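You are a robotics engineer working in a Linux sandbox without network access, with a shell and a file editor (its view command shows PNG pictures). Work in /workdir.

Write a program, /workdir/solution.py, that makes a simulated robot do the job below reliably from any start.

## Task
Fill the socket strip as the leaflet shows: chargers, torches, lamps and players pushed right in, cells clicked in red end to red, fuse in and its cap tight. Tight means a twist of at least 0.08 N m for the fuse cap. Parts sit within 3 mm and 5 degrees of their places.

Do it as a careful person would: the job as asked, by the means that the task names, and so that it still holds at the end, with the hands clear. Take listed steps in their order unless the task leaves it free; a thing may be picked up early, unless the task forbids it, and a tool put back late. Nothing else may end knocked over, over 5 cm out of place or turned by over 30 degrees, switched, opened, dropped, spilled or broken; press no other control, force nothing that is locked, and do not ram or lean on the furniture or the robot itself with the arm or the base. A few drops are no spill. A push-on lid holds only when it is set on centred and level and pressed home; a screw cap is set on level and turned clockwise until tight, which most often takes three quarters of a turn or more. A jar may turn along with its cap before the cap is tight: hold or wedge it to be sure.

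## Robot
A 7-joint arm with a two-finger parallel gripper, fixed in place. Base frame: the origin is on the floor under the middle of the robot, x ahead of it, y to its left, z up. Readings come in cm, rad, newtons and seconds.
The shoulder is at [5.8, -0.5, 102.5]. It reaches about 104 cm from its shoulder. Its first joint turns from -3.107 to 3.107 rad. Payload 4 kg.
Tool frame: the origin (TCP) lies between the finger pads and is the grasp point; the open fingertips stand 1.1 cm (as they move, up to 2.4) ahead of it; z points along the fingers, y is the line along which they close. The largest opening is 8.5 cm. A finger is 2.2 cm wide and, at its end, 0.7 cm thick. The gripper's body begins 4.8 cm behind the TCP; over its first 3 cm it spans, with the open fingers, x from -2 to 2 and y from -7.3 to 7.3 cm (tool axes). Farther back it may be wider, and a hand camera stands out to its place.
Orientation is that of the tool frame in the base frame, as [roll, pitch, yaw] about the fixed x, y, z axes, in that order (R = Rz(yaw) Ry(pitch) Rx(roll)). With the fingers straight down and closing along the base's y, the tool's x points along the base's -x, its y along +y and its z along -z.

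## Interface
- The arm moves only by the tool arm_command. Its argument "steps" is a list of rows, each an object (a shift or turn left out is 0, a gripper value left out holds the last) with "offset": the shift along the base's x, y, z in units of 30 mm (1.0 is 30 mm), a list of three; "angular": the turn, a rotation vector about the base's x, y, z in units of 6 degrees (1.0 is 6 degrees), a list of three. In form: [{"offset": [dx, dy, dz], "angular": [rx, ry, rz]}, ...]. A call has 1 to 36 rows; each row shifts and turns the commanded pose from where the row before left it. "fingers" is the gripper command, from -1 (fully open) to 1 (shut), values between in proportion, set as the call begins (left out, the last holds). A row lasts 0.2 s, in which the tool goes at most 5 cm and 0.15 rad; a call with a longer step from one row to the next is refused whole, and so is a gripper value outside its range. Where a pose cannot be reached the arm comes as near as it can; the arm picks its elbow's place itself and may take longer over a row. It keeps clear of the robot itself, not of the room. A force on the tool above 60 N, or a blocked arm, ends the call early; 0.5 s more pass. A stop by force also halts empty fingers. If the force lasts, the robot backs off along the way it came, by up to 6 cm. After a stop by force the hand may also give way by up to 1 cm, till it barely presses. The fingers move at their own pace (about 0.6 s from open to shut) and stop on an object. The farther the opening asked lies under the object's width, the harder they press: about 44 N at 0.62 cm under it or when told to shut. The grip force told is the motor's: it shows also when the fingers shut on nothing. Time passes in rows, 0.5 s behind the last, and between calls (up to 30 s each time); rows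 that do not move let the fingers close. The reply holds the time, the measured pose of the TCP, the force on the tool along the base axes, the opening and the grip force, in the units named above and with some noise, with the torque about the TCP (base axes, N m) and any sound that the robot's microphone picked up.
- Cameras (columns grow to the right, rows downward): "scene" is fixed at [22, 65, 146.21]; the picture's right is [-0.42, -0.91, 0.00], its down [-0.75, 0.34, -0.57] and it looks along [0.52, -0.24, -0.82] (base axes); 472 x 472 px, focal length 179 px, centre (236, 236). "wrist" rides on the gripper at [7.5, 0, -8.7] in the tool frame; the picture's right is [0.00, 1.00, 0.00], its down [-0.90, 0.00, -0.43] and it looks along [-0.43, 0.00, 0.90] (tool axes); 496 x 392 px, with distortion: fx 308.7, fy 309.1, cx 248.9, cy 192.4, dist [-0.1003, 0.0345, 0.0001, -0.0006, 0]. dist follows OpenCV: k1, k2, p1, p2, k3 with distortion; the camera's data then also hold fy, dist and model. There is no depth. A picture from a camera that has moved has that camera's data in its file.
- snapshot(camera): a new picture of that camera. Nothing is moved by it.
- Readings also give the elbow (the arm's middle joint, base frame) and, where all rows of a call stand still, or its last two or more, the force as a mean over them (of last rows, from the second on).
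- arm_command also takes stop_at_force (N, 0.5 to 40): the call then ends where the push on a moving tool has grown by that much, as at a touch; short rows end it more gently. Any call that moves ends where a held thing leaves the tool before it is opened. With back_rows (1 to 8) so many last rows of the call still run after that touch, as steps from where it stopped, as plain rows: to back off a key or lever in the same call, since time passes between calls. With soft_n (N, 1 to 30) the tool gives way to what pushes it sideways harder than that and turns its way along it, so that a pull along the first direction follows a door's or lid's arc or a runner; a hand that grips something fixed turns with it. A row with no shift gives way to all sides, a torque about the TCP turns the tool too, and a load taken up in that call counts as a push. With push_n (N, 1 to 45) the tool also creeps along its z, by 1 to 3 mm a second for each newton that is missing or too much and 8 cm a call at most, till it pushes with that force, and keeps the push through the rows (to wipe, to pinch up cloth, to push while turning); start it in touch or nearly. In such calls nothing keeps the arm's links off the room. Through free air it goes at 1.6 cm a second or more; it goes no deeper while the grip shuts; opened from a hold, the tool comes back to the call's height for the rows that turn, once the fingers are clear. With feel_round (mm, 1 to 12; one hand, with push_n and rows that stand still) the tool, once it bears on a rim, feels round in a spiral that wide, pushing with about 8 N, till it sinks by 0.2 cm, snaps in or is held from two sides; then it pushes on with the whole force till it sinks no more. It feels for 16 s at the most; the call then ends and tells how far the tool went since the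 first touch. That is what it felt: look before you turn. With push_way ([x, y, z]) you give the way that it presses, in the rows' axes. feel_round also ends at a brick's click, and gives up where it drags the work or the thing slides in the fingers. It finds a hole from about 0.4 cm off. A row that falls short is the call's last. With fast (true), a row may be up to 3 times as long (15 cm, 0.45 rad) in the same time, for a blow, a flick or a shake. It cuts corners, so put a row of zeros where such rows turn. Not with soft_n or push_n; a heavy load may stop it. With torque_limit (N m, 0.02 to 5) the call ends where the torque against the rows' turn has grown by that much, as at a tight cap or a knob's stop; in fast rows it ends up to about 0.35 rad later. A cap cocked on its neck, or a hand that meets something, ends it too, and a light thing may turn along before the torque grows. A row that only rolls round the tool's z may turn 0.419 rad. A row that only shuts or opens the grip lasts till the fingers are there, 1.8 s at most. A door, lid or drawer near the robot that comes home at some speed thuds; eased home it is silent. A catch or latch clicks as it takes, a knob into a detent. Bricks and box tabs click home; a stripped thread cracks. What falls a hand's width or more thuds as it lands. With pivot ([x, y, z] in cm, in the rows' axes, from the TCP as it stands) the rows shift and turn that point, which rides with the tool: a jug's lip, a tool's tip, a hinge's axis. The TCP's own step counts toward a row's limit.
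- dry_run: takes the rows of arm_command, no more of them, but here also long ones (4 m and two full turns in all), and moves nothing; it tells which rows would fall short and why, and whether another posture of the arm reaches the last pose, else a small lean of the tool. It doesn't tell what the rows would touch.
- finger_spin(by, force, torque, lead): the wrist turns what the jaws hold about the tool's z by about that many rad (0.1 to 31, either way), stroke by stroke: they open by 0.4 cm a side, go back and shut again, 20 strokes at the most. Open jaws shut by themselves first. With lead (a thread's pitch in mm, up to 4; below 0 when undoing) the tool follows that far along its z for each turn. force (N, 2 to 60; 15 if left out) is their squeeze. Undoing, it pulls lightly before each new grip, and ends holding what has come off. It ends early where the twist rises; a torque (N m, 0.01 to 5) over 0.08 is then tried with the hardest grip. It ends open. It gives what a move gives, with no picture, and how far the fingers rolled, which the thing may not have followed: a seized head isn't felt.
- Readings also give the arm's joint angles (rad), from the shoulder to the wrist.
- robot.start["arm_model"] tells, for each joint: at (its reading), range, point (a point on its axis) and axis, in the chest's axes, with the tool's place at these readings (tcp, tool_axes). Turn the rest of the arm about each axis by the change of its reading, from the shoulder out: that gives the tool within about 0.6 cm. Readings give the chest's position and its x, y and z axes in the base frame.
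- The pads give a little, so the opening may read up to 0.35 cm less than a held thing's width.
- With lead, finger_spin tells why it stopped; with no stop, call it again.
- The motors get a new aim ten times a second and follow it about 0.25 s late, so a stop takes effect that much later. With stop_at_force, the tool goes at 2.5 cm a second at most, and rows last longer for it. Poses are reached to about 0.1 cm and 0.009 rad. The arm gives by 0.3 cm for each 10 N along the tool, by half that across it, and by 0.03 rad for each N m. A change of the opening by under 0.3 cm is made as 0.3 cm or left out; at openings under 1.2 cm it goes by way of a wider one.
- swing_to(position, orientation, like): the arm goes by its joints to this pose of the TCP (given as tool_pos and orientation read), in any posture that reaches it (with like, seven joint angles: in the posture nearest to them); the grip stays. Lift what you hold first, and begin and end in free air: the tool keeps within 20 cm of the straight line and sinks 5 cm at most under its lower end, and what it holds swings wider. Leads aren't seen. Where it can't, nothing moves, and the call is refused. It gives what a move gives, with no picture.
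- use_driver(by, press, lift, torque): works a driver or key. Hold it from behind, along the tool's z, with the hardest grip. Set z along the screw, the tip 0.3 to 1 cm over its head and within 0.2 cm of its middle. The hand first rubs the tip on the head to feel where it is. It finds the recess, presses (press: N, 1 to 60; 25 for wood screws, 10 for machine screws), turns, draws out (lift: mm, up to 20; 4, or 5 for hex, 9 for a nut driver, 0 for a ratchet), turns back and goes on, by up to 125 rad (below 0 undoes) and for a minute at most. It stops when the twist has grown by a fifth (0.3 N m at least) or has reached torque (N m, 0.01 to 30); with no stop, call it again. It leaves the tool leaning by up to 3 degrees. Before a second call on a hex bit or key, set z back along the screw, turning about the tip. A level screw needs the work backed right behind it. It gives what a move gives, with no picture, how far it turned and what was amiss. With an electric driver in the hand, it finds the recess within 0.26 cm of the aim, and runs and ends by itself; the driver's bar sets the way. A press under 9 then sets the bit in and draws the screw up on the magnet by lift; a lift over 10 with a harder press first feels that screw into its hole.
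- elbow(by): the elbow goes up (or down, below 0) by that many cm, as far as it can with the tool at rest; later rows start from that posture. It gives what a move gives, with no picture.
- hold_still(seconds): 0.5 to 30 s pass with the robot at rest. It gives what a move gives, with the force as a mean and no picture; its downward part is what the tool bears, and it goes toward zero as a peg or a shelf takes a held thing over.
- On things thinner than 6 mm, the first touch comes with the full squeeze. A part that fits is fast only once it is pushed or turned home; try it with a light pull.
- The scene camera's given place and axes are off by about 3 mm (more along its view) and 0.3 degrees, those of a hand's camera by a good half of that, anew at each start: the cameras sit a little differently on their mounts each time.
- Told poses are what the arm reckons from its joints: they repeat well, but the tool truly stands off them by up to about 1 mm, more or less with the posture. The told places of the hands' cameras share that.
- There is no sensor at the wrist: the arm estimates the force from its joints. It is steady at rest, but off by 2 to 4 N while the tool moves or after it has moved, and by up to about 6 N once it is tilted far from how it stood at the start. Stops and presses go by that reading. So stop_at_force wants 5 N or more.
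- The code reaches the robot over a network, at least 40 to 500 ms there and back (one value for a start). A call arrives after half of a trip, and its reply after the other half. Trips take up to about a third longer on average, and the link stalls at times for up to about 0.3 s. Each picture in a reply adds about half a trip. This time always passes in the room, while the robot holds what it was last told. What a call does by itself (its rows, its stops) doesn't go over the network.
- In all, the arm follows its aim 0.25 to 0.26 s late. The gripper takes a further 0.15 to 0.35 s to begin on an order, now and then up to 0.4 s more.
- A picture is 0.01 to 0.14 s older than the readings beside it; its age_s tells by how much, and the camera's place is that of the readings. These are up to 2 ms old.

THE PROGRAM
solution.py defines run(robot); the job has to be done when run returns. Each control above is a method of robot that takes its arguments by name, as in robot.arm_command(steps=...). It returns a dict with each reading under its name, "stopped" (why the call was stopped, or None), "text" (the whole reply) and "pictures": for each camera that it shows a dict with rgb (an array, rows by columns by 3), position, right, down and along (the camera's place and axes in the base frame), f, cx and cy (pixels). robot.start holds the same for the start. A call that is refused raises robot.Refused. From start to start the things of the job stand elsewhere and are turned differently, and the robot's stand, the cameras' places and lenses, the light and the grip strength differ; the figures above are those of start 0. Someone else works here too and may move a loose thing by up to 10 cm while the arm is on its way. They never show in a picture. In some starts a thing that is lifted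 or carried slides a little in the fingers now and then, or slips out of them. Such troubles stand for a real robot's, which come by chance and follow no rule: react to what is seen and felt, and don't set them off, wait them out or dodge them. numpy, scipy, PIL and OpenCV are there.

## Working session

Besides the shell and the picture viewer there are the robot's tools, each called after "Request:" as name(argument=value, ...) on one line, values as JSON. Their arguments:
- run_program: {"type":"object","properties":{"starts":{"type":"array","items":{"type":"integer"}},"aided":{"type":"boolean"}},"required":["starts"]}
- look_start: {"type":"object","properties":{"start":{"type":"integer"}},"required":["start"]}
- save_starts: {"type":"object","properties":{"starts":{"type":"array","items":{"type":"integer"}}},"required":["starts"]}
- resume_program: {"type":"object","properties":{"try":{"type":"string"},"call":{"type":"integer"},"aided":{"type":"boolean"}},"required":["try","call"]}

Start 0 reads:
time_s: 0.0
tool_pos: [40.33, 12.78, 100.58]
orientation: [3.141, 0.002, -3.142]
ft_force: [0.0, 0.0, 0.0]
ft_torque: [0.0, 0.0, 0.0]
width: 8.53
finger_force: 0.1
joint angles: [-0.321, 0.283, -0.853, 1.77, 0.229, 1.19, 2.545]
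elbow: [16.47, -4.31, 143.0]
chest position: [0.0, -0.01, 102.47]
chest axes: [[1.0, 0.0004, 0.0], [-0.0004, 1.0, 0.0], [0.0, 0.0, 1.0]]
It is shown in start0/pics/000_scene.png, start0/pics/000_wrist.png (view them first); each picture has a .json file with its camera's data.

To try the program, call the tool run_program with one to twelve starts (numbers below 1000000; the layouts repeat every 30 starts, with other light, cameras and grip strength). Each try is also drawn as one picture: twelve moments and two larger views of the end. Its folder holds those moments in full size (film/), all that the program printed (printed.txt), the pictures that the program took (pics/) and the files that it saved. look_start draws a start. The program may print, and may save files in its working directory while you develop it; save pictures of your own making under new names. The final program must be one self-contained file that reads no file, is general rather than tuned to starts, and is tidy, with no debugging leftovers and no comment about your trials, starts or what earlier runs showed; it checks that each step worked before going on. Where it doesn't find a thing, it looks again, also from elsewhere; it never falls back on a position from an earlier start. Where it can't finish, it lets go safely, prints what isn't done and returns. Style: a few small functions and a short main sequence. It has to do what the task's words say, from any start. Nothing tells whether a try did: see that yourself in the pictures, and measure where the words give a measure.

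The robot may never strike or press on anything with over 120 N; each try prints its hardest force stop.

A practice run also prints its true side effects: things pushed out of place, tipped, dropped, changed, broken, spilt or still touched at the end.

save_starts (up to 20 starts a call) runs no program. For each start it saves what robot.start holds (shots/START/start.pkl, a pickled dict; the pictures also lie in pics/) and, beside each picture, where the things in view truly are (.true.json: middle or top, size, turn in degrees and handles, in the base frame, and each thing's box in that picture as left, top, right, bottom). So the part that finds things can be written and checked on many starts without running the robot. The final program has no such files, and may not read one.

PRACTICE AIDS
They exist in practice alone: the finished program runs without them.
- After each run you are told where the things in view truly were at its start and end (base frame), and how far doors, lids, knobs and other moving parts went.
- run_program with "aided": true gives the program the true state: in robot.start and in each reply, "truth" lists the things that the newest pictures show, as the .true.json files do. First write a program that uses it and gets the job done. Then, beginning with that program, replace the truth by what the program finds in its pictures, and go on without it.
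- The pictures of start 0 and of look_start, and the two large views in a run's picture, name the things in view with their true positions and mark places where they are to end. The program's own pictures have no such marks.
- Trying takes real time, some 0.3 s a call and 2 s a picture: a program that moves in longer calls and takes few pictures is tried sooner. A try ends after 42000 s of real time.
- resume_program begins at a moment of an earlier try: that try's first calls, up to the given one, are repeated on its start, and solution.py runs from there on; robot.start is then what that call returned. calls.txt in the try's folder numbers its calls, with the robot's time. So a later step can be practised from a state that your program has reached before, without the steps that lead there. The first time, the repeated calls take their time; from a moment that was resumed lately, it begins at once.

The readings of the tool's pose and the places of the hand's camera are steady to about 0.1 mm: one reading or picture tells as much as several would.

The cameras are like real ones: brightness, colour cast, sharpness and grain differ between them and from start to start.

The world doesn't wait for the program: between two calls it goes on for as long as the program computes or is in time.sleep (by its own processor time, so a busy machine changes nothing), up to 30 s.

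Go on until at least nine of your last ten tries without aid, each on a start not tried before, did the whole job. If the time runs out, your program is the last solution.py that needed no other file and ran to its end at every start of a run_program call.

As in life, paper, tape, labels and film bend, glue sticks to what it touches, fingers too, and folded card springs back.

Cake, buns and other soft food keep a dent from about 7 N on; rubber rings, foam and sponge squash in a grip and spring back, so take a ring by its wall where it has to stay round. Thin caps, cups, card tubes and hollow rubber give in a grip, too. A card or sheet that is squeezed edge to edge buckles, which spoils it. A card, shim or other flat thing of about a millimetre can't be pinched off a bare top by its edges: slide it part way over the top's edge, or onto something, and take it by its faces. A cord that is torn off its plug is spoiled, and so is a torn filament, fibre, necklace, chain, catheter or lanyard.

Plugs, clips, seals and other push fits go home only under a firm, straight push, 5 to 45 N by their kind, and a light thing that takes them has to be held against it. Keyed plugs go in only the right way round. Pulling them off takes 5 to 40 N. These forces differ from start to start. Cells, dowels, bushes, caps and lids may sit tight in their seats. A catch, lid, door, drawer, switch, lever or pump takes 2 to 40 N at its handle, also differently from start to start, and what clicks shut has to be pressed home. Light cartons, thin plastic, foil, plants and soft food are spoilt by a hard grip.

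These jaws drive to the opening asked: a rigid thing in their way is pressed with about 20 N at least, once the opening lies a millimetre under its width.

```bash
cd /workdir; ls -laR . | head -50; cat start0/pics/*.json; nproc; free -g; python3 -c "import cv2, scipy, numpy; print(cv2.__version__, scipy.__version__, numpy.__version__)"
```

```text
.:
total 16
drwxr-xr-x  4 agent agent 4096 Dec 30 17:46 .
drwxr-xr-x 22 root  root  4096 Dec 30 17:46 ..
drwxr-xr-x  2 agent agent 4096 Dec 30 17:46 pics
drwxr-xr-x  3 agent agent 4096 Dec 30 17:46 start0

./pics:
total 8
drwxr-xr-x 2 agent agent 4096 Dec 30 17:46 .
drwxr-xr-x 4 agent agent 4096 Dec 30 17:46 ..

./start0:
total 12
drwxr-xr-x 3 agent agent 4096 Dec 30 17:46 .
drwxr-xr-x 4 agent agent 4096 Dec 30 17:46 ..
drwxr-xr-x 2 agent agent 4096 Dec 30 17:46 pics

./start0/pics:
total 596
drwxr-xr-x 2 agent agent   4096 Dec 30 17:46 .
drwxr-xr-x 3 agent agent   4096 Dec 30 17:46 ..
-rw-r--r-- 1 agent agent    193 Jan  1  1970 000_scene.json
-rw-r--r-- 1 agent agent 350436 Jan  1  1970 000_scene.png
-rw-r--r-- 1 agent agent    270 Jan  1  1970 000_wrist.json
-rw-r--r-- 1 agent agent 239068 Jan  1  1970 000_wrist.png
{"position": [22.0, 65.0, 146.21], "right": [-0.4178, -0.9085, 0.0], "down": [-0.7458, 0.343, -0.571], "along": [0.5188, -0.2386, -0.8209], "f": 179.4, "cx": 236.0, "cy": 236.0, "age_s": 0.072}{"position": [32.75, 12.64, 109.3], "right": [0.001, 1.0, 0.0002], "down": [0.9024, -0.001, 0.4311], "along": [0.4311, -0.0003, -0.9024], "f": 308.7, "cx": 248.9, "cy": 192.4, "fy": 309.1, "dist": [-0.1003, 0.0345, 0.0001, -0.0006, 0], "model": "radial", "age_s": 0.077}2
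               total        used        free      shared  buff/cache   available
Mem:               3           0           3           0           0           3
Swap:              0           0           0
4.12.0 1.16.1 2.3.5
```

View /workdir/start0/pics/000_scene.png

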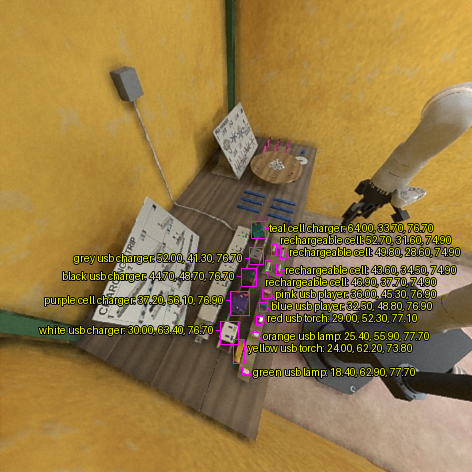

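View /workdir/start0/pics/000_wrist.png

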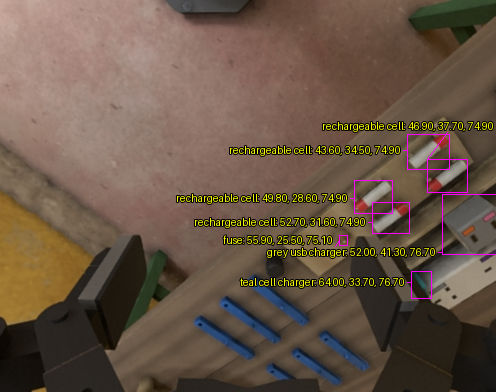

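Request:
save_starts(starts=[0,1,2,3,4,5,6,7,8,9,10,11,12,13,14,15,16,17,18,19])

```text
shots/0: start.pkl, pics/000_scene.true.json, pics/000_wrist.true.json
shots/1: start.pkl, pics/000_scene.true.json, pics/000_wrist.true.json
shots/2: start.pkl, pics/000_scene.true.json, pics/000_wrist.true.json
shots/3: start.pkl, pics/000_scene.true.json, pics/000_wrist.true.json
shots/4: start.pkl, pics/000_scene.true.json, pics/000_wrist.true.json
shots/5: start.pkl, pics/000_scene.true.json, pics/000_wrist.true.json
shots/6: start.pkl, pics/000_scene.true.json, pics/000_wrist.true.json
shots/7: start.pkl, pics/000_scene.true.json, pics/000_wrist.true.json
shots/8: start.pkl, pics/000_scene.true.json, pics/000_wrist.true.json
shots/9: start.pkl, pics/000_scene.true.json, pics/000_wrist.true.json
shots/10: start.pkl, pics/000_scene.true.json, pics/000_wrist.true.json
shots/11: start.pkl, pics/000_scene.true.json, pics/000_wrist.true.json
shots/12: start.pkl, pics/000_scene.true.json, pics/000_wrist.true.json
shots/13: start.pkl, pics/000_scene.true.json, pics/000_wrist.true.json
shots/14: start.pkl, pics/000_scene.true.json, pics/000_wrist.true.json
shots/15: start.pkl, pics/000_scene.true.json, pics/000_wrist.true.json
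shots/16: start.pkl, pics/000_scene.true.json, pics/000_wrist.true.json
shots/17: start.pkl, pics/000_scene.true.json, pics/000_wrist.true.json
shots/18: start.pkl, pics/000_scene.true.json, pics/000_wrist.true.json
shots/19: start.pkl, pics/000_scene.true.json, pics/000_wrist.true.json
```

Request:
look_start(start=1)

```text
time_s: 0.0
tool_pos: [5.92, 37.14, 106.82]
orientation: [-3.141, 0.0, -3.14]
ft_force: [0.0, 0.0, 0.0]
ft_torque: [0.0, 0.0, 0.0]
width: 8.53
finger_force: 0.0
joint angles: [1.569, 0.152, 0.0, 1.621, 0.0, 1.368, 1.574]
elbow: [6.48, 6.3, 144.09]
chest position: [-0.01, -0.0, 102.48]
chest axes: [[1.0, 0.0004, 0.0], [-0.0004, 1.0, 0.0], [0.0, 0.0, 1.0]]
pictures: runs/002_start1/pics/000_scene.png, runs/002_start1/pics/000_wrist.png
```

```bash
cd /workdir; ls -R shots/0 runs; cat shots/0/pics/000_scene.true.json; echo; cat shots/0/pics/000_wrist.true.json; python3 -c "
import pickle
d=pickle.load(open('shots/0/start.pkl','rb'))
for k,v in d.items():
    if k=='pictures':
        for c,p in v.items(): print(c,{a:(b if a!='rgb' else b.shape) for a,b in p.items()})
    else: print(k,repr(v))
"
```

```text
runs:
002_start1

runs/002_start1:
pics

runs/002_start1/pics:
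000_scene.json
000_scene.png
000_wrist.json
000_wrist.png

shots/0:
pics
start.pkl

shots/0/pics:
000_scene.json
000_scene.png
000_scene.true.json
000_wrist.json
000_wrist.png
000_wrist.true.json
{"time_s": 0.0, "things": [{"name": "fuse", "centre": [55.9, 25.5, 75.1], "size": [0.6, 0.6, 2.5], "yaw": -45.0, "tilt": 0, "foot_top_z": [73.8, 76.3]}, {"name": "black usb charger", "centre": [44.7, 48.7, 76.7], "size": [5.2, 4.8, 5.9], "yaw": -45.0, "tilt": 0, "foot_top_z": [73.7, 79.6], "box": [241, 268, 256, 286]}, {"name": "red usb torch", "centre": [29.0, 52.3, 77.1], "size": [2.1, 2.1, 6.9], "yaw": -45.0, "tilt": 0, "foot_top_z": [73.7, 80.6], "box": [256, 316, 263, 324]}, {"name": "green usb lamp", "centre": [18.4, 62.9, 77.7], "size": [1.2, 2.0, 8.1], "yaw": -45.0, "tilt": 0, "foot_top_z": [73.7, 81.8], "box": [242, 367, 249, 374]}, {"name": "teal cell charger", "centre": [64.0, 33.7, 76.7], "size": [6.8, 5.2, 6.3], "yaw": -16.0, "tilt": 18, "foot_top_z": [72.5, 80.9], "box": [251, 221, 265, 238]}, {"name": "rechargeable cell", "centre": [46.9, 37.7, 74.9], "size": [5.0, 1.4, 1.4], "yaw": -45.0, "tilt": 8, "foot_top_z": [74.1, 75.7], "box": [265, 260, 271, 271]}, {"name": "rechargeable cell", "centre": [43.6, 34.5, 74.9], "size": [5.0, 1.4, 1.4], "yaw": 135.0, "tilt": 8, "foot_top_z": [74.1, 75.7], "box": [276, 263, 281, 274]}, {"name": "white usb charger", "centre": [30.0, 63.4, 76.7], "size": [5.2, 4.8, 5.9], "yaw": -45.0, "tilt": 0, "foot_top_z": [73.7, 79.6], "box": [220, 321, 238, 344]}, {"name": "blue usb player", "centre": [32.5, 48.8, 76.9], "size": [1.2, 2.5, 6.5], "yaw": -45.0, "tilt": 0, "foot_top_z": [73.7, 80.2], "box": [259, 302, 267, 311]}, {"name": "yellow usb torch", "centre": [24.0, 62.2, 73.8], "size": [2.1, 2.1, 6.9], "yaw": -44.0, "tilt": 85, "foot_top_z":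 [72.5, 75.2], "box": [233, 339, 244, 363]}, {"name": "purple cell charger", "centre": [37.2, 56.1, 76.9], "size": [6.8, 5.2, 6.3], "yaw": -45.0, "tilt": 0, "foot_top_z": [73.7, 80.0], "box": [230, 291, 249, 315]}, {"name": "rechargeable cell", "centre": [52.7, 31.6, 74.9], "size": [5.0, 1.4, 1.4], "yaw": 135.0, "tilt": 8, "foot_top_z": [74.1, 75.7], "box": [271, 244, 276, 255]}, {"name": "rechargeable cell", "centre": [49.8, 28.6, 74.9], "size": [5.0, 1.4, 1.4], "yaw": -45.0, "tilt": 8, "foot_top_z": [74.1, 75.7], "box": [280, 247, 285, 258]}, {"name": "grey usb charger", "centre": [52.0, 41.3, 76.7], "size": [5.2, 4.8, 5.9], "yaw": -45.0, "tilt": 0, "foot_top_z": [73.7, 79.6], "box": [249, 247, 263, 264]}, {"name": "pink usb player", "centre": [36.0, 45.3, 76.9], "size": [1.2, 2.5, 6.5], "yaw": -45.0, "tilt": 0, "foot_top_z": [73.7, 80.2], "box": [262, 289, 271, 298]}, {"name": "orange usb lamp", "centre": [25.4, 55.9, 77.7], "size": [1.2, 2.0, 8.1], "yaw": -45.0, "tilt": 0, "foot_top_z": [73.7, 81.8], "box": [251, 332, 259, 339]}]}
{"time_s": 0.0, "things": [{"name": "fuse", "centre": [55.9, 25.5, 75.1], "size": [0.6, 0.6, 2.5], "yaw": -45.0, "tilt": 0, "foot_top_z": [73.8, 76.3], "box": [339, 235, 347, 245]}, {"name": "black usb charger", "centre": [44.7, 48.7, 76.7], "size": [5.2, 4.8, 5.9], "yaw": -45.0, "tilt": 0, "foot_top_z": [73.7, 79.6]}, {"name": "red usb torch", "centre": [29.0, 52.3, 77.1], "size": [2.1, 2.1, 6.9], "yaw": -45.0, "tilt": 0, "foot_top_z": [73.7, 80.6]}, {"name": "green usb lamp", "centre": [18.4, 62.9, 77.7], "size": [1.2, 2.0, 8.1], "yaw": -45.0, "tilt": 0, "foot_top_z": [73.7, 81.8]}, {"name": "teal cell charger", "centre": [64.0, 33.7, 76.7], "size": [6.8, 5.2, 6.3], "yaw": -16.0, "tilt": 18, "foot_top_z": [72.5, 80.9], "box": [411, 271, 431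, 298]}, {"name": "rechargeable cell", "centre": [46.9, 37.7, 74.9], "size": [5.0, 1.4, 1.4], "yaw": -45.0, "tilt": 8, "foot_top_z": [74.1, 75.7], "box": [427, 159, 467, 192]}, {"name": "rechargeable cell", "centre": [43.6, 34.5, 74.9], "size": [5.0, 1.4, 1.4], "yaw": 135.0, "tilt": 8, "foot_top_z": [74.1, 75.7], "box": [407, 134, 449, 169]}, {"name": "white usb charger", "centre": [30.0, 63.4, 76.7], "size": [5.2, 4.8, 5.9], "yaw": -45.0, "tilt": 0, "foot_top_z": [73.7, 79.6]}, {"name": "blue usb player", "centre": [32.5, 48.8, 76.9], "size": [1.2, 2.5, 6.5], "yaw": -45.0, "tilt": 0, "foot_top_z": [73.7, 80.2]}, {"name": "yellow usb torch", "centre": [24.0, 62.2, 73.8], "size": [2.1, 2.1, 6.9], "yaw": -44.0, "tilt": 85, "foot_top_z": [72.5, 75.2]}, {"name": "purple cell charger", "centre": [37.2, 56.1, 76.9], "size": [6.8, 5.2, 6.3], "yaw": -45.0, "tilt": 0, "foot_top_z": [73.7, 80.0]}, {"name": "rechargeable cell", "centre": [52.7, 31.6, 74.9], "size": [5.0, 1.4, 1.4], "yaw": 135.0, "tilt": 8, "foot_top_z": [74.1, 75.7], "box": [372, 202, 409, 233]}, {"name": "rechargeable cell", "centre": [49.8, 28.6, 74.9], "size": [5.0, 1.4, 1.4], "yaw": -45.0, "tilt": 8, "foot_top_z": [74.1, 75.7], "box": [354, 180, 392, 213]}, {"name": "grey usb charger", "centre": [52.0, 41.3, 76.7], "size": [5.2, 4.8, 5.9], "yaw": -45.0, "tilt": 0, "foot_top_z": [73.7, 79.6], "box": [442, 194, 509, 254]}, {"name": "pink usb player", "centre": [36.0, 45.3, 76.9], "size": [1.2, 2.5, 6.5], "yaw": -45.0, "tilt": 0, "foot_top_z": [73.7, 80.2]}, {"name": "orange usb lamp", "centre": [25.4, 55.9, 77.7], "size": [1.2, 2.0, 8.1], "yaw": -45.0, "tilt": 0, "foot_top_z": [73.7, 81.8]}]}stopped None
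text 'time_s: 0.0\ntool_pos: [40.33, 12.78, 100.58]\norientation: [3.141, 0.002, -3.142]\nft_force: [0.0, 0.0, 0.0]\nft_torque: [0.0, 0.0, 0.0]\nwidth: 8.53\nfinger_force: 0.1\njoint angles: [-0.321, 0.283, -0.853, 1.77, 0.229, 1.19, 2.545]\nelbow: [16.47, -4.31, 143.0]\nchest position: [0.0, -0.01, 102.47]\nchest axes: [[1.0, 0.0004, 0.0], [-0.0004, 1.0, 0.0], [0.0, 0.0, 1.0]]'
time_s 0.0
tool_pos [40.33, 12.78, 100.58]
orientation [3.141, 0.002, -3.142]
ft_force [0.0, 0.0, 0.0]
ft_torque [0.0, 0.0, 0.0]
width 8.53
finger_force 0.1
joint angles [-0.321, 0.283, -0.853, 1.77, 0.229, 1.19, 2.545]
elbow [16.47, -4.31, 143.0]
chest position [0.0, -0.01, 102.47]
chest axes [[1.0, 0.0004, 0.0], [-0.0004, 1.0, 0.0], [0.0, 0.0, 1.0]]
scene {'position': array([ 22.  ,  65.  , 146.21]), 'right': array([-0.4178, -0.9085,  0.    ]), 'down': array([-0.7458,  0.343 , -0.571 ]), 'along': array([ 0.5188, -0.2386, -0.8209]), 'f': 179.4, 'cx': 236.0, 'cy': 236.0, 'age_s': 0.072, 'rgb': (472, 472, 3)}
wrist {'position': array([ 32.75,  12.64, 109.3 ]), 'right': array([1.e-03, 1.e+00, 2.e-04]), 'down': array([ 0.9024, -0.001 ,  0.4311]), 'along': array([ 4.311e-01, -3.000e-04, -9.024e-01]), 'f': 308.7, 'cx': 248.9, 'cy': 192.4, 'fy': 309.1, 'dist': array([-1.003e-01,  3.450e-02,  1.000e-04, -6.000e-04,  0.000e+00]), 'model': 'radial', 'age_s': 0.077, 'rgb': (392, 496, 3)}
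arm_model {'at': [-0.32097, 0.28274, -0.85294, 1.76994, 0.22846, 1.19066, 2.54399], 'range': [[-3.05433, 3.05433], [-2.19911, 2.19911], [-3.05433, 3.05433], [0.03491, 2.53073], [-3.05433, 3.05433], [-2.04204, 2.04204], [-3.05433, 3.05433]], 'point': [[6.0, 0.0, -12.84], [5.83, -0.51, 0.0], [11.2, -2.97, 20.2], [16.46, -4.28, 40.54], [32.17, 7.16, 32.96], [40.29, 12.72, 29.05], [40.3, 12.74, 12.3]], 'axis': [[0.0, 0.0, 1.0], [0.3154, 0.9489, 0.0], [-0.2648, 0.088, -0.9603], [-0.4789, 0.8523, 0.2102], [-0.7681, -0.5228, 0.3698], [-0.5628, 0.8266, -0.0002], [-0.0012, -0.0006, 1.0]], 'slides': [False, False, False, False, False, False, False], 'tcp': [40.32, 12.75, -1.9], 'tool_axes': [[-1.0, -0.0001, -0.0012], [-0.0001, 1.0, 0.0006], [0.0012, 0.0006, -1.0]]}
```

View /workdir/runs/002_start1/pics/000_scene.png

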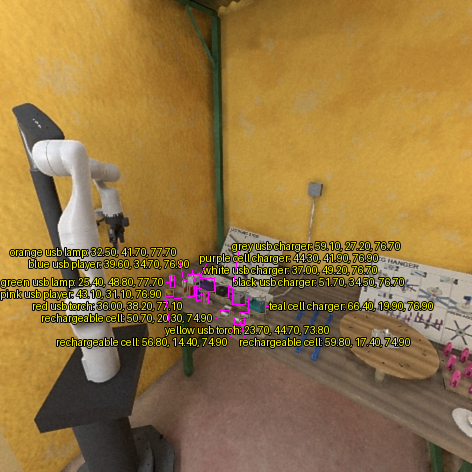

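View /workdir/runs/002_start1/pics/000_wrist.png

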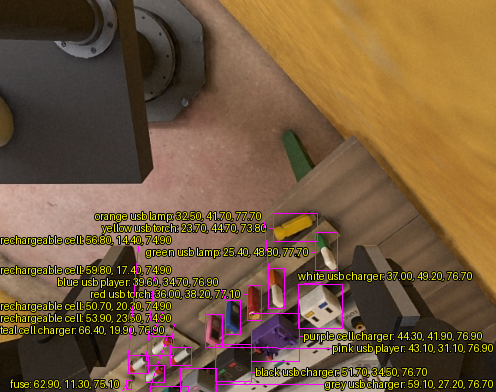

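Request:
save_starts(starts=[20,21,22,23,24,25,26,27,28,29])

```text
shots/20: start.pkl, pics/000_scene.true.json, pics/000_wrist.true.json
shots/21: start.pkl, pics/000_scene.true.json, pics/000_wrist.true.json
shots/22: start.pkl, pics/000_scene.true.json, pics/000_wrist.true.json
shots/23: start.pkl, pics/000_scene.true.json, pics/000_wrist.true.json
shots/24: start.pkl, pics/000_scene.true.json, pics/000_wrist.true.json
shots/25: start.pkl, pics/000_scene.true.json, pics/000_wrist.true.json
shots/26: start.pkl, pics/000_scene.true.json, pics/000_wrist.true.json
shots/27: start.pkl, pics/000_scene.true.json, pics/000_wrist.true.json
shots/28: start.pkl, pics/000_scene.true.json, pics/000_wrist.true.json
shots/29: start.pkl, pics/000_scene.true.json, pics/000_wrist.true.json
```

```bash
cd /workdir; cat > tab.py <<'E'
import json,pickle,numpy as np
for s in range(30):
    d=pickle.load(open(f'shots/{s}/start.pkl','rb'))
    t=json.load(open(f'shots/{s}/pics/000_scene.true.json'))['things']
    p=d['pictures']
    print('==',s,'tool',d['tool_pos'],d['orientation'],'scene',p['scene']['position'],p['scene']['f'],p['scene']['rgb'].shape,'wrist f',p['wrist']['f'],p['wrist']['rgb'].shape, 'chest',d['chest position'])
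    f=[x for x in t if 'grey usb' in x['name']]
    yaws=[x['yaw'] for x in t if 'charger' in x['name']]
    a=np.radians(np.median(yaws))
    R=np.array([[np.cos(a),np.sin(a)],[-np.sin(a),np.cos(a)]])
    ch=[x for x in t if 'charger' in x['name'] and x['tilt']==0]
    o=np.mean([x['centre'][:2] for x in ch],0)
    print('  o',o.round(1),'yaw',np.degrees(a))
    if s<8:
      for x in sorted(t,key=lambda x:x['name'].split()[-1]+x['name']):
        print('   ',x['name'].ljust(22),(R@(np.array(x['centre'][:2])-o)).round(1),x['centre'][2],x['size'],x['yaw'],x['tilt'],x['foot_top_z'])
    else:
      print('   ',len(t),[(x['name'],x['tilt']) for x in t if x['tilt'] not in (0,8)], min(x['foot_top_z'][0] for x in t))
E
python3 tab.py
```

```text
== 0 tool [40.33, 12.78, 100.58] [3.141, 0.002, -3.142] scene [ 22.    65.   146.21] 179.4 (472, 472, 3) wrist f 308.7 (392, 496, 3) chest [0.0, -0.01, 102.47]
  o [41.  52.4] yaw -45.0
    rechargeable cell      [14.6 -6.2] 74.9 [5.0, 1.4, 1.4] -45.0 8 [74.1, 75.7]
    rechargeable cell      [ 14.5 -10.8] 74.9 [5.0, 1.4, 1.4] 135.0 8 [74.1, 75.7]
    rechargeable cell      [23.  -6.4] 74.9 [5.0, 1.4, 1.4] 135.0 8 [74.1, 75.7]
    rechargeable cell      [ 23.1 -10.6] 74.9 [5.0, 1.4, 1.4] -45.0 8 [74.1, 75.7]
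    black usb charger      [5.2 0. ] 76.7 [5.2, 4.8, 5.9] -45.0 0 [73.7, 79.6]
    grey usb charger       [15.6 -0. ] 76.7 [5.2, 4.8, 5.9] -45.0 0 [73.7, 79.6]
    purple cell charger    [-5.3 -0. ] 76.9 [6.8, 5.2, 6.3] -45.0 0 [73.7, 80.0]
    teal cell charger      [29.5  3.1] 76.7 [6.8, 5.2, 6.3] -16.0 18 [72.5, 80.9]
    white usb charger      [-15.6   0. ] 76.7 [5.2, 4.8, 5.9] -45.0 0 [73.7, 79.6]
    fuse                   [29.6 -8.4] 75.1 [0.6, 0.6, 2.5] -45.0 0 [73.8, 76.3]
    green usb lamp         [-23.4  -8.5] 77.7 [1.2, 2.0, 8.1] -45.0 0 [73.7, 81.8]
    orange usb lamp        [-13.5  -8.5] 77.7 [1.2, 2.0, 8.1] -45.0 0 [73.7, 81.8]
    blue usb player        [-3.5 -8.5] 76.9 [1.2, 2.5, 6.5] -45.0 0 [73.7, 80.2]
    pink usb player        [ 1.5 -8.5] 76.9 [1.2, 2.5, 6.5] -45.0 0 [73.7, 80.2]
    red usb torch          [-8.4 -8.5] 77.1 [2.1, 2.1, 6.9] -45.0 0 [73.7, 80.6]
    yellow usb torch       [-19.   -5.1] 73.8 [2.1, 2.1, 6.9] -44.0 85 [72.5, 75.2]
== 1 tool [5.92, 37.14, 106.82] [-3.141, 0.0, -3.14] scene [ 40.   -65.   146.21] 223.2 (472, 472, 3) wrist f 308.7 (392, 496, 3) chest [-0.01, -0.0, 102.48]
  o [51.7 34.5] yaw -45.0
    rechargeable cell      [ 9.4 -6.3] 74.9 [5.0, 1.4, 1.4] -45.0 8 [74.1, 75.7]
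    rechargeable cell      [  9.4 -10.8] 74.9 [5.0, 1.4, 1.4] 135.0 8 [74.1, 75.7]
    rechargeable cell      [17.8 -6.4] 74.9 [5.0, 1.4, 1.4] 135.0 8 [74.1, 75.7]
    rechargeable cell      [ 17.8 -10.6] 74.9 [5.0, 1.4, 1.4] -45.0 8 [74.1, 75.7]
    black usb charger      [ 0. -0.] 76.7 [5.2, 4.8, 5.9] -45.0 0 [73.7, 79.6]
    grey usb charger       [10.4  0. ] 76.7 [5.2, 4.8, 5.9] -45.0 0 [73.7, 79.6]
    purple cell charger    [-10.4  -0. ] 76.9 [6.8, 5.2, 6.3] -45.0 0 [73.7, 80.0]
    teal cell charger      [20.7  0. ] 76.9 [6.8, 5.2, 6.3] -45.0 0 [73.7, 80.0]
    white usb charger      [-20.8  -0. ] 76.7 [5.2, 4.8, 5.9] -45.0 0 [73.7, 79.6]
    fuse                   [24.4 -8.5] 75.1 [0.6, 0.6, 2.5] -45.0 0 [73.8, 76.3]
    green usb lamp         [-28.7  -8.5] 77.7 [1.2, 2.0, 8.1] -45.0 0 [73.7, 81.8]
    orange usb lamp        [-18.6  -8.5] 77.7 [1.2, 2.0, 8.1] -45.0 0 [73.7, 81.8]
    blue usb player        [-8.7 -8.4] 76.9 [1.2, 2.5, 6.5] -45.0 0 [73.7, 80.2]
    pink usb player        [-3.6 -8.5] 76.9 [1.2, 2.5, 6.5] -45.0 0 [73.7, 80.2]
    red usb torch          [-13.7  -8.5] 77.1 [2.1, 2.1, 6.9] -45.0 0 [73.7, 80.6]
    yellow usb torch       [-27.  -12.6] 73.8 [2.1, 2.1, 6.9] 117.0 85 [72.5, 75.2]
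== 2 tool [49.85, -21.59, 100.44] [3.141, 0.0, -3.141] scene [ 22.   -50.   146.21] 239.8 (472, 472, 3) wrist f 308.7 (392, 496, 3) chest [0.0, 0.0, 102.49]
  o [ 38.  -48.3] yaw -135.0
    fuse cap               [27.6  9. ] 74.1 [2.7, 2.7, 2.2] -90.0 0 [73.0, 75.2]
    rechargeable cell      [ 4.2 -6.2] 74.9 [5.0, 1.4, 1.4] -135.0 8 [74.1, 75.7]
    rechargeable cell      [  4.1 -10.8] 74.9 [5.0, 1.4, 1.4] 45.0 8 [74.1, 75.7]
    rechargeable cell      [12.6 -6.4] 74.9 [5.0, 1.4, 1.4] 45.0 8 [74.1, 75.7]
    rechargeable cell      [ 12.7 -10.6] 74.9 [5.0, 1.4, 1.4] -135.0 8 [74.1, 75.7]
    black usb charger      [-5.1  0. ] 76.7 [5.2, 4.8, 5.9] -135.0 0 [73.7, 79.6]
    grey usb charger       [ 5.3 -0.1] 76.7 [5.2, 4.8, 5.9] -135.0 0 [73.7, 79.6]
    purple cell charger    [-15.6   0. ] 76.9 [6.8, 5.2, 6.3] -135.0 0 [73.7, 80.0]
    teal cell charger      [15.5  0. ] 76.9 [6.8, 5.2, 6.3] -135.0 0 [73.7, 80.0]
    white usb charger      [-32.5   2.9] 75.4 [5.2, 4.8, 5.9] 110.0 90 [73.0, 77.8]
    green usb lamp         [-33.9  -8.5] 77.7 [1.2, 2.0, 8.1] -135.0 0 [73.7, 81.8]
    orange usb lamp        [-23.9  -8.5] 77.7 [1.2, 2.0, 8.1] -135.0 0 [73.7, 81.8]
    blue usb player        [-13.8  -8.5] 76.9 [1.2, 2.5, 6.5] -135.0 0 [73.7, 80.2]
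    pink usb player        [-8.8 -8.5] 76.9 [1.2, 2.5, 6.5] -135.0 0 [73.7, 80.2]
    red usb torch          [-20.7 -12.6] 73.8 [2.1, 2.1, 6.9] -118.0 85 [72.5, 75.2]
    yellow usb torch       [-27.9  -4.6] 73.8 [2.1, 2.1, 6.9] -126.0 85 [72.5, 75.2]
== 3 tool [19.89, 41.54, 104.66] [3.14, 0.0, -3.14] scene [ 22.    50.   130.21] 214.8 (472, 472, 3) wrist f 308.7 (392, 496, 3) chest [-0.01, -0.01, 102.49]
  o [51.9 34.4] yaw -45.0
    fuse cap               [ 23.6 -11.6] 74.9 [2.7, 2.7, 2.2] -166.0 0 [73.8, 76.0]
    rechargeable cell      [ 4.1 -6.2] 74.9 [5.0, 1.4, 1.4] -45.0 8 [74.1, 75.7]
    rechargeable cell      [  4.1 -10.7] 74.9 [5.0, 1.4, 1.4] 135.0 8 [74.1, 75.7]
    rechargeable cell      [12.6 -6.3] 74.9 [5.0, 1.4, 1.4] 135.0 8 [74.1, 75.7]
    rechargeable cell      [ 12.7 -10.7] 74.9 [5.0, 1.4, 1.4] -45.0 8 [74.1, 75.7]
    black usb charger      [-5.1 -0.1] 76.7 [5.2, 4.8, 5.9] -45.0 0 [73.7, 79.6]
    grey usb charger       [5.3 0. ] 76.7 [5.2, 4.8, 5.9] -45.0 0 [73.7, 79.6]
    purple cell charger    [-15.7   0. ] 76.9 [6.8, 5.2, 6.3] -45.0 0 [73.7, 80.0]
    teal cell charger      [15.6  0. ] 76.9 [6.8, 5.2, 6.3] -45.0 0 [73.7, 80.0]
    white usb charger      [-32.7   5.5] 75.6 [5.2, 4.8, 5.9] -165.0 90 [73.0, 78.2]
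    green usb lamp         [-33.9  -8.5] 77.7 [1.2, 2.0, 8.1] -45.0 0 [73.7, 81.8]
    orange usb lamp        [-23.9  -8.5] 77.7 [1.2, 2.0, 8.1] -45.0 0 [73.7, 81.8]
    blue usb player        [-13.8  -8.5] 76.9 [1.2, 2.5, 6.5] -45.0 0 [73.7, 80.2]
    pink usb player        [-8.8 -8.5] 76.9 [1.2, 2.5, 6.5] -45.0 0 [73.7, 80.2]
    red usb torch          [-18.9  -8.5] 77.1 [2.1, 2.1, 6.9] -45.0 0 [73.7, 80.6]
    yellow usb torch       [-21.5 -14.4] 73.8 [2.1, 2.1, 6.9] 130.0 85 [72.5, 75.2]
== 4 tool [31.81, 20.12, 107.15] [3.142, 0.0, 3.141] scene [ 22.   -50.   130.21] 199.9 (472, 472, 3) wrist f 308.7 (392, 496, 3) chest [0.01, -0.01, 102.47]
  o [ 56.9 -15.1] yaw 4.0
    fuse cap               [ -6.4 -28.4] 74.5 [2.7, 2.7, 2.2] 174.0 23 [72.9, 76.2]
    rechargeable cell      [-7.5 -5.9] 74.9 [5.0, 1.4, 1.4] -90.0 8 [74.1, 75.7]
    rechargeable cell      [-12.1  -6.5] 74.9 [5.0, 1.4, 1.4] 92.0 11 [74.1, 75.7]
    rechargeable cell      [ -8.3 -14.4] 74.9 [5.0, 1.4, 1.4] 90.0 8 [74.1, 75.7]
    rechargeable cell      [-12.5 -14.1] 74.9 [5.0, 1.4, 1.4] -90.0 8 [74.1, 75.7]
    black usb charger      [1.4 8.5] 76.7 [5.2, 4.8, 5.9] 4.0 0 [73.7, 79.6]
    grey usb charger       [-1.4 -7.4] 76.7 [5.2, 4.8, 5.9] -90.0 0 [73.7, 79.6]
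    purple cell charger    [ 2.1 16.6] 76.9 [6.8, 5.2, 6.3] 25.0 0 [73.7, 80.0]
    teal cell charger      [ -2.1 -17.7] 76.9 [6.8, 5.2, 6.3] -90.0 0 [73.7, 80.0]
    white usb charger      [ 4.7 34.1] 75.4 [5.2, 4.8, 5.9] 166.0 90 [73.0, 77.8]
    green usb lamp         [-7.1 32.2] 77.7 [1.2, 2.0, 8.1] -90.0 0 [73.7, 81.8]
    orange usb lamp        [-7.8 22.2] 77.7 [1.2, 2.0, 8.1] -90.0 0 [73.7, 81.8]
    blue usb player        [-8.5 12.2] 76.9 [1.2, 2.5, 6.5] -90.0 0 [73.7, 80.2]
    pink usb player        [-8.9  7.2] 76.9 [1.2, 2.5, 6.5] -90.0 0 [73.7, 80.2]
    red usb torch          [-14.7  19.3] 73.6 [2.1, 2.1, 6.9] -154.0 90 [72.5, 74.6]
    yellow usb torch       [-3.9 27.4] 73.8 [2.1, 2.1, 6.9] -84.0 85 [72.5, 75.2]
== 5 tool [53.69, -9.29, 101.82] [-3.142, -0.002, -3.14] scene [ 22.  -50.  130.2] 204.9 (472, 472, 3) wrist f 308.7 (392, 496, 3) chest [-0.0, 0.01, 102.48]
  o [52.5 27.4] yaw -45.0
    rechargeable cell      [ 3.7 -6.7] 74.9 [5.0, 1.4, 1.4] -45.0 8 [74.1, 75.7]
    rechargeable cell      [  3.7 -11.3] 74.9 [5.0, 1.4, 1.4] 135.0 8 [74.1, 75.7]
    rechargeable cell      [12.2 -6.9] 74.9 [5.0, 1.4, 1.4] 135.0 8 [74.1, 75.7]
    rechargeable cell      [ 12.2 -11.1] 74.9 [5.0, 1.4, 1.4] -45.0 8 [74.1, 75.7]
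    black usb charger      [-5.6 -0.5] 76.7 [5.2, 4.8, 5.9] -45.0 0 [73.7, 79.6]
    grey usb charger       [ 4.9 -0.5] 76.7 [5.2, 4.8, 5.9] -45.0 0 [73.7, 79.6]
    purple cell charger    [-16.1  -0.5] 76.9 [6.8, 5.2, 6.3] -45.0 0 [73.7, 80.0]
    teal cell charger      [16.8  1.5] 76.9 [6.8, 5.2, 6.3] 45.0 0 [73.7, 80.0]
    white usb charger      [-36.3  -3.2] 75.6 [5.2, 4.8, 5.9] -163.0 90 [73.0, 78.2]
    fuse                   [18.7 -9. ] 75.1 [0.6, 0.6, 2.5] -45.0 0 [73.8, 76.3]
    green usb lamp         [-34.3  -9. ] 77.7 [1.2, 2.0, 8.1] -45.0 0 [73.7, 81.8]
    orange usb lamp        [-24.3  -9. ] 77.7 [1.2, 2.0, 8.1] -45.0 0 [73.7, 81.8]
    blue usb player        [-14.2  -9. ] 76.9 [1.2, 2.5, 6.5] -45.0 0 [73.7, 80.2]
    pink usb player        [-9.3 -9. ] 76.9 [1.2, 2.5, 6.5] -45.0 0 [73.7, 80.2]
    red usb torch          [-19.8 -12.7] 73.8 [2.1, 2.1, 6.9] -42.0 85 [72.5, 75.2]
    yellow usb torch       [-31.9 -13.8] 74.5 [2.1, 2.1, 6.9] -135.0 97 [73.0, 76.0]
== 6 tool [7.37, 36.91, 105.44] [3.14, 0.0, -3.142] scene [ 40.    50.   146.21] 218.2 (472, 472, 3) wrist f 308.7 (392, 496, 3) chest [0.01, -0.01, 102.47]
  o [51.6 41.8] yaw -45.0
    rechargeable cell      [14.5 -6.2] 74.9 [5.0, 1.4, 1.4] -45.0 8 [74.1, 75.7]
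    rechargeable cell      [ 14.5 -10.8] 74.9 [5.0, 1.4, 1.4] 135.0 8 [74.1, 75.7]
    rechargeable cell      [23.  -6.3] 74.9 [5.0, 1.4, 1.4] 135.0 8 [74.1, 75.7]
    rechargeable cell      [ 23.1 -10.6] 74.9 [5.0, 1.4, 1.4] -45.0 8 [74.1, 75.7]
    black usb charger      [ 5.3 -0. ] 76.7 [5.2, 4.8, 5.9] -45.0 0 [73.7, 79.6]
    grey usb charger       [15.6 -0. ] 76.7 [5.2, 4.8, 5.9] -45.0 0 [73.7, 79.6]
    purple cell charger    [-5.3  0. ] 76.9 [6.8, 5.2, 6.3] -45.0 0 [73.7, 80.0]
    teal cell charger      [37.9  8.6] 75.6 [6.8, 5.2, 6.3] 141.0 90 [73.0, 78.2]
    white usb charger      [-15.6   0. ] 76.7 [5.2, 4.8, 5.9] -45.0 0 [73.7, 79.6]
    fuse                   [29.6 -8.5] 75.1 [0.6, 0.6, 2.5] -45.0 0 [73.8, 76.3]
    green usb lamp         [-23.4  -8.5] 77.7 [1.2, 2.0, 8.1] -45.0 0 [73.7, 81.8]
    orange usb lamp        [-13.5  -8.4] 77.7 [1.2, 2.0, 8.1] -45.0 0 [73.7, 81.8]
    blue usb player        [-3.5 -8.5] 76.9 [1.2, 2.5, 6.5] -45.0 0 [73.7, 80.2]
    pink usb player        [ 1.6 -8.5] 76.9 [1.2, 2.5, 6.5] -45.0 0 [73.7, 80.2]
    red usb torch          [ -8.9 -13. ] 73.8 [2.1, 2.1, 6.9] 133.0 85 [72.5, 75.2]
    yellow usb torch       [-15.2 -15.2] 73.6 [2.1, 2.1, 6.9] -132.0 90 [72.5, 74.6]
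== 7 tool [43.7, 32.29, 106.3] [-3.142, 0.0, 3.141] scene [ 22.   -65.   130.21] 200.7 (472, 472, 3) wrist f 308.7 (392, 496, 3) chest [0.02, 0.01, 102.47]
  o [45.3 27.3] yaw -45.0
    rechargeable cell      [ 8.8 -6.5] 74.9 [5.0, 1.4, 1.4] -45.0 8 [74.1, 75.7]
    rechargeable cell      [  8.7 -11.1] 74.9 [5.0, 1.4, 1.4] 135.0 8 [74.1, 75.7]
    rechargeable cell      [17.2 -6.7] 74.9 [5.0, 1.4, 1.4] 135.0 8 [74.1, 75.7]
    rechargeable cell      [ 17.2 -10.9] 74.9 [5.0, 1.4, 1.4] -45.0 8 [74.1, 75.7]
    black usb charger      [ 2.1 -0.7] 76.7 [5.2, 4.8, 5.9] 168.0 0 [73.7, 79.6]
    grey usb charger       [ 9.8 -0.3] 76.7 [5.2, 4.8, 5.9] -45.0 0 [73.7, 79.6]
    purple cell charger    [-11.   -0.3] 76.9 [6.8, 5.2, 6.3] -45.0 0 [73.7, 80.0]
    teal cell charger      [20.1 -0.3] 76.9 [6.8, 5.2, 6.3] -45.0 0 [73.7, 80.0]
    white usb charger      [-21.    1.6] 76.7 [5.2, 4.8, 5.9] 27.0 0 [73.7, 79.6]
    fuse                   [23.7 -8.8] 75.1 [0.6, 0.6, 2.5] -45.0 0 [73.8, 76.3]
    green usb lamp         [-29.2  -8.8] 77.7 [1.2, 2.0, 8.1] -45.0 0 [73.7, 81.8]
    orange usb lamp        [-19.3  -8.8] 77.7 [1.2, 2.0, 8.1] -45.0 0 [73.7, 81.8]
    blue usb player        [-9.3 -8.8] 76.9 [1.2, 2.5, 6.5] -45.0 0 [73.7, 80.2]
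    pink usb player        [-4.3 -8.8] 76.9 [1.2, 2.5, 6.5] -45.0 0 [73.7, 80.2]
    red usb torch          [-14.4 -12.8] 73.8 [2.1, 2.1, 6.9] 139.0 85 [72.5, 75.2]
    yellow usb torch       [-24.3 -15.5] 73.6 [2.1, 2.1, 6.9] -113.0 90 [72.5, 74.6]
== 8 tool [22.44, 40.06, 98.92] [3.141, 0.003, -3.138] scene [ 40.   -50.   130.67] 239.9 (472, 472, 3) wrist f 308.7 (392, 496, 3) chest [-0.01, -0.0, 102.5]
  o [48.2 31. ] yaw -45.0
    16 [('red usb torch', 85), ('rechargeable cell', 11), ('fuse cap', 90)] 72.5
== 9 tool [9.46, 42.75, 109.16] [-3.141, 0.0, 3.141] scene [ 22.    50.   146.21] 213.3 (472, 472, 3) wrist f 308.7 (392, 496, 3) chest [-0.01, -0.0, 102.46]
  o [44.7 41.6] yaw -45.0
    16 [('yellow usb torch', 85)] 72.5
== 10 tool [20.18, 41.32, 98.73] [3.14, 0.002, -3.14] scene [ 40.  -65.  130.2] 202.9 (472, 472, 3) wrist f 308.7 (392, 496, 3) chest [0.01, 0.01, 102.47]
  o [51.5 42.3] yaw -45.0
    16 [('red usb torch', 90), ('yellow usb torch', 85), ('rechargeable cell', 11)] 72.5
== 11 tool [0.95, 37.64, 105.79] [-3.141, 0.0, -3.14] scene [ 40.   -65.   146.21] 191.6 (472, 472, 3) wrist f 308.7 (392, 496, 3) chest [-0.01, -0.01, 102.48]
  o [41.3 38.4] yaw -45.0
    16 [('red usb torch', 85), ('yellow usb torch', 84), ('rechargeable cell', 9)] 72.3
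== 12 tool [29.91, 34.89, 104.48] [-3.141, 0.0, -3.141] scene [  5.   -50.   130.21] 189.6 (472, 472, 3) wrist f 308.7 (392, 496, 3) chest [0.01, -0.01, 102.48]
  o [52.1 41.3] yaw -45.0
    16 [('teal cell charger', 90), ('yellow usb torch', 85)] 72.5
== 13 tool [51.95, -6.57, 103.45] [3.142, 0.0, -3.141] scene [  5.  -65.  130.2] 202.8 (472, 472, 3) wrist f 308.7 (392, 496, 3) chest [-0.0, -0.01, 102.48]
  o [45.7 27. ] yaw -45.0
    16 [('red usb torch', 85), ('yellow usb torch', 85)] 72.5
== 14 tool [54.32, 2.34, 99.27] [-3.141, 0.002, -3.141] scene [ 40.    65.   130.21] 184.8 (472, 472, 3) wrist f 308.7 (392, 496, 3) chest [0.0, 0.0, 102.47]
  o [48.2 38.1] yaw -45.0
    16 [('red usb torch', 85), ('yellow usb torch', 85)] 72.4
== 15 tool [32.52, 32.46, 106.65] [3.142, 0.0, -3.141] scene [ 40.   -50.   130.21] 237.4 (472, 472, 3) wrist f 308.7 (392, 496, 3) chest [0.01, -0.02, 102.48]
  o [48.3 23.8] yaw -45.0
    16 [('red usb torch', 85), ('white usb charger', 1), ('yellow usb torch', 85)] 72.5
== 16 tool [42.29, -1.68, 109.28] [3.14, 0.0, 3.14] scene [ 22.   -50.   146.21] 167.0 (472, 472, 3) wrist f 308.7 (392, 496, 3) chest [-0.01, 0.01, 102.49]
  o [ 41.  -45.2] yaw -135.0
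    16 [('black usb charger', 13), ('red usb torch', 85), ('rechargeable cell', 11), ('yellow usb torch', 85), ('fuse cap', 23)] 72.5
== 17 tool [45.71, 4.69, 103.8] [3.142, 0.0, 3.142] scene [ 40.    50.   130.67] 186.3 (472, 472, 3) wrist f 308.7 (392, 496, 3) chest [0.01, 0.0, 102.49]
  o [48.3 23.8] yaw -45.0
    16 [('red usb torch', 85), ('rechargeable cell', 11), ('white usb charger', 90)] 72.5
== 18 tool [48.21, 9.74, 104.15] [-3.14, 0.003, 3.138] scene [ 22.    65.   146.21] 217.6 (472, 472, 3) wrist f 308.7 (392, 496, 3) chest [0.0, 0.01, 102.47]
  o [33.9 45.3] yaw -45.0
    16 [('teal cell charger', 90), ('yellow usb torch', 85)] 72.5
== 19 tool [48.27, 12.29, 104.05] [3.142, 0.0, -3.141] scene [  5.   -65.   130.21] 187.3 (472, 472, 3) wrist f 308.7 (392, 496, 3) chest [-0.0, 0.0, 102.5]
  o [56.  37.3] yaw -45.0
    16 [('red usb torch', 85), ('teal cell charger', 7), ('white usb charger', 1), ('yellow usb torch', 85)] 72.5
== 20 tool [44.49, 31.23, 103.93] [3.141, 0.002, -3.14] scene [ 40.    65.   146.21] 216.1 (472, 472, 3) wrist f 308.7 (392, 496, 3) chest [-0.01, -0.01, 102.47]
  o [41.3 51.9] yaw -31.0
    16 [('teal cell charger', 3), ('yellow usb torch', 85)] 72.5
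== 21 tool [9.46, 36.42, 107.72] [-3.142, 0.0, -3.142] scene [ 40.    65.   146.21] 206.0 (472, 472, 3) wrist f 308.7 (392, 496, 3) chest [0.0, -0.02, 102.48]
  o [44.9 34.4] yaw -45.0
    16 [('red usb torch', 84), ('yellow usb torch', 85)] 72.2
== 22 tool [12.95, 44.14, 105.54] [3.142, 0.0, -3.142] scene [ 40.    50.   130.21] 158.2 (472, 472, 3) wrist f 308.7 (392, 496, 3) chest [-0.01, 0.03, 102.5]
  o [40.5 38.8] yaw -45.0
    16 [('red usb torch', 82), ('teal cell charger', 1), ('white usb charger', 2), ('yellow usb torch', 85)] 72.1
== 23 tool [13.31, 44.05, 106.55] [3.14, 0.0, 3.141] scene [ 40.   65.  146.2] 174.8 (472, 472, 3) wrist f 308.7 (392, 496, 3) chest [-0.01, 0.01, 102.47]
  o [41.4 45.4] yaw -45.0
    16 [('rechargeable cell', 11), ('rechargeable cell', 9), ('yellow usb torch', 85)] 72.5
== 24 tool [26.05, 36.29, 105.83] [3.141, 0.0, -3.14] scene [ 40.    50.   146.21] 198.7 (472, 472, 3) wrist f 308.7 (392, 496, 3) chest [0.01, -0.0, 102.49]
  o [48.2 31. ] yaw -45.0
    16 [('black usb charger', 7), ('yellow usb torch', 85)] 72.5
== 25 tool [33.65, 27.42, 106.81] [-3.142, 0.0, 3.141] scene [  5.   -65.   130.21] 234.0 (472, 472, 3) wrist f 308.7 (392, 496, 3) chest [0.0, 0.01, 102.5]
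  o [48.2 38.1] yaw -45.0
    16 [('red usb torch', 90), ('yellow usb torch', 85)] 72.5
== 26 tool [21.45, 41.39, 109.18] [-3.14, 0.0, -3.142] scene [ 40.    65.   130.21] 181.9 (472, 472, 3) wrist f 308.7 (392, 496, 3) chest [0.01, 0.0, 102.47]
  o [44.5 41.8] yaw -45.0
    16 [('red usb torch', 85), ('teal cell charger', 90), ('yellow usb torch', 90)] 72.5
== 27 tool [13.16, 44.06, 105.33] [-3.142, 0.0, -3.138] scene [ 40.   -50.   146.21] 197.1 (472, 472, 3) wrist f 308.7 (392, 496, 3) chest [-0.02, -0.0, 102.5]
  o [37.4 34.7] yaw -45.0
    16 [('red usb torch', 85), ('teal cell charger', 90), ('yellow usb torch', 85), ('rechargeable cell', 9), ('fuse cap', 24)] 72.5
== 28 tool [42.55, 15.33, 105.17] [-3.142, 0.0, 3.141] scene [ 40.    50.   146.21] 221.7 (472, 472, 3) wrist f 308.7 (392, 496, 3) chest [0.01, 0.01, 102.48]
  o [55.3 38.1] yaw -45.0
    16 [('red usb torch', 85), ('teal cell charger', 90), ('white usb charger', 90), ('yellow usb torch', 85)] 72.5
== 29 tool [15.25, 45.23, 103.34] [-3.141, 0.0, -3.14] scene [ 40.  -65.  130.2] 211.1 (472, 472, 3) wrist f 308.7 (392, 496, 3) chest [0.0, 0.02, 102.49]
  o [48.  45.3] yaw -45.0
    16 [('red usb torch', 85), ('rechargeable cell', 11), ('yellow usb torch', 85)] 72.5
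```

```bash
cd /workdir; python3 -c "
import cv2,numpy as np
for k in range(2):
  ims=[cv2.imread(f'shots/{s}/pics/000_scene.png') for s in range(k*12,k*12+12)]
  cv2.imwrite(f'pics/m{k}.png',np.vstack([np.hstack(ims[i:i+4]) for i in range(0,12,4)]))
"; cat shots/0/pics/000_scene.json
```

```text
{"position": [22.0, 65.0, 146.21], "right": [-0.4178, -0.9085, 0.0], "down": [-0.7458, 0.343, -0.571], "along": [0.5188, -0.2386, -0.8209], "f": 179.4, "cx": 236.0, "cy": 236.0, "age_s": 0.072}
```

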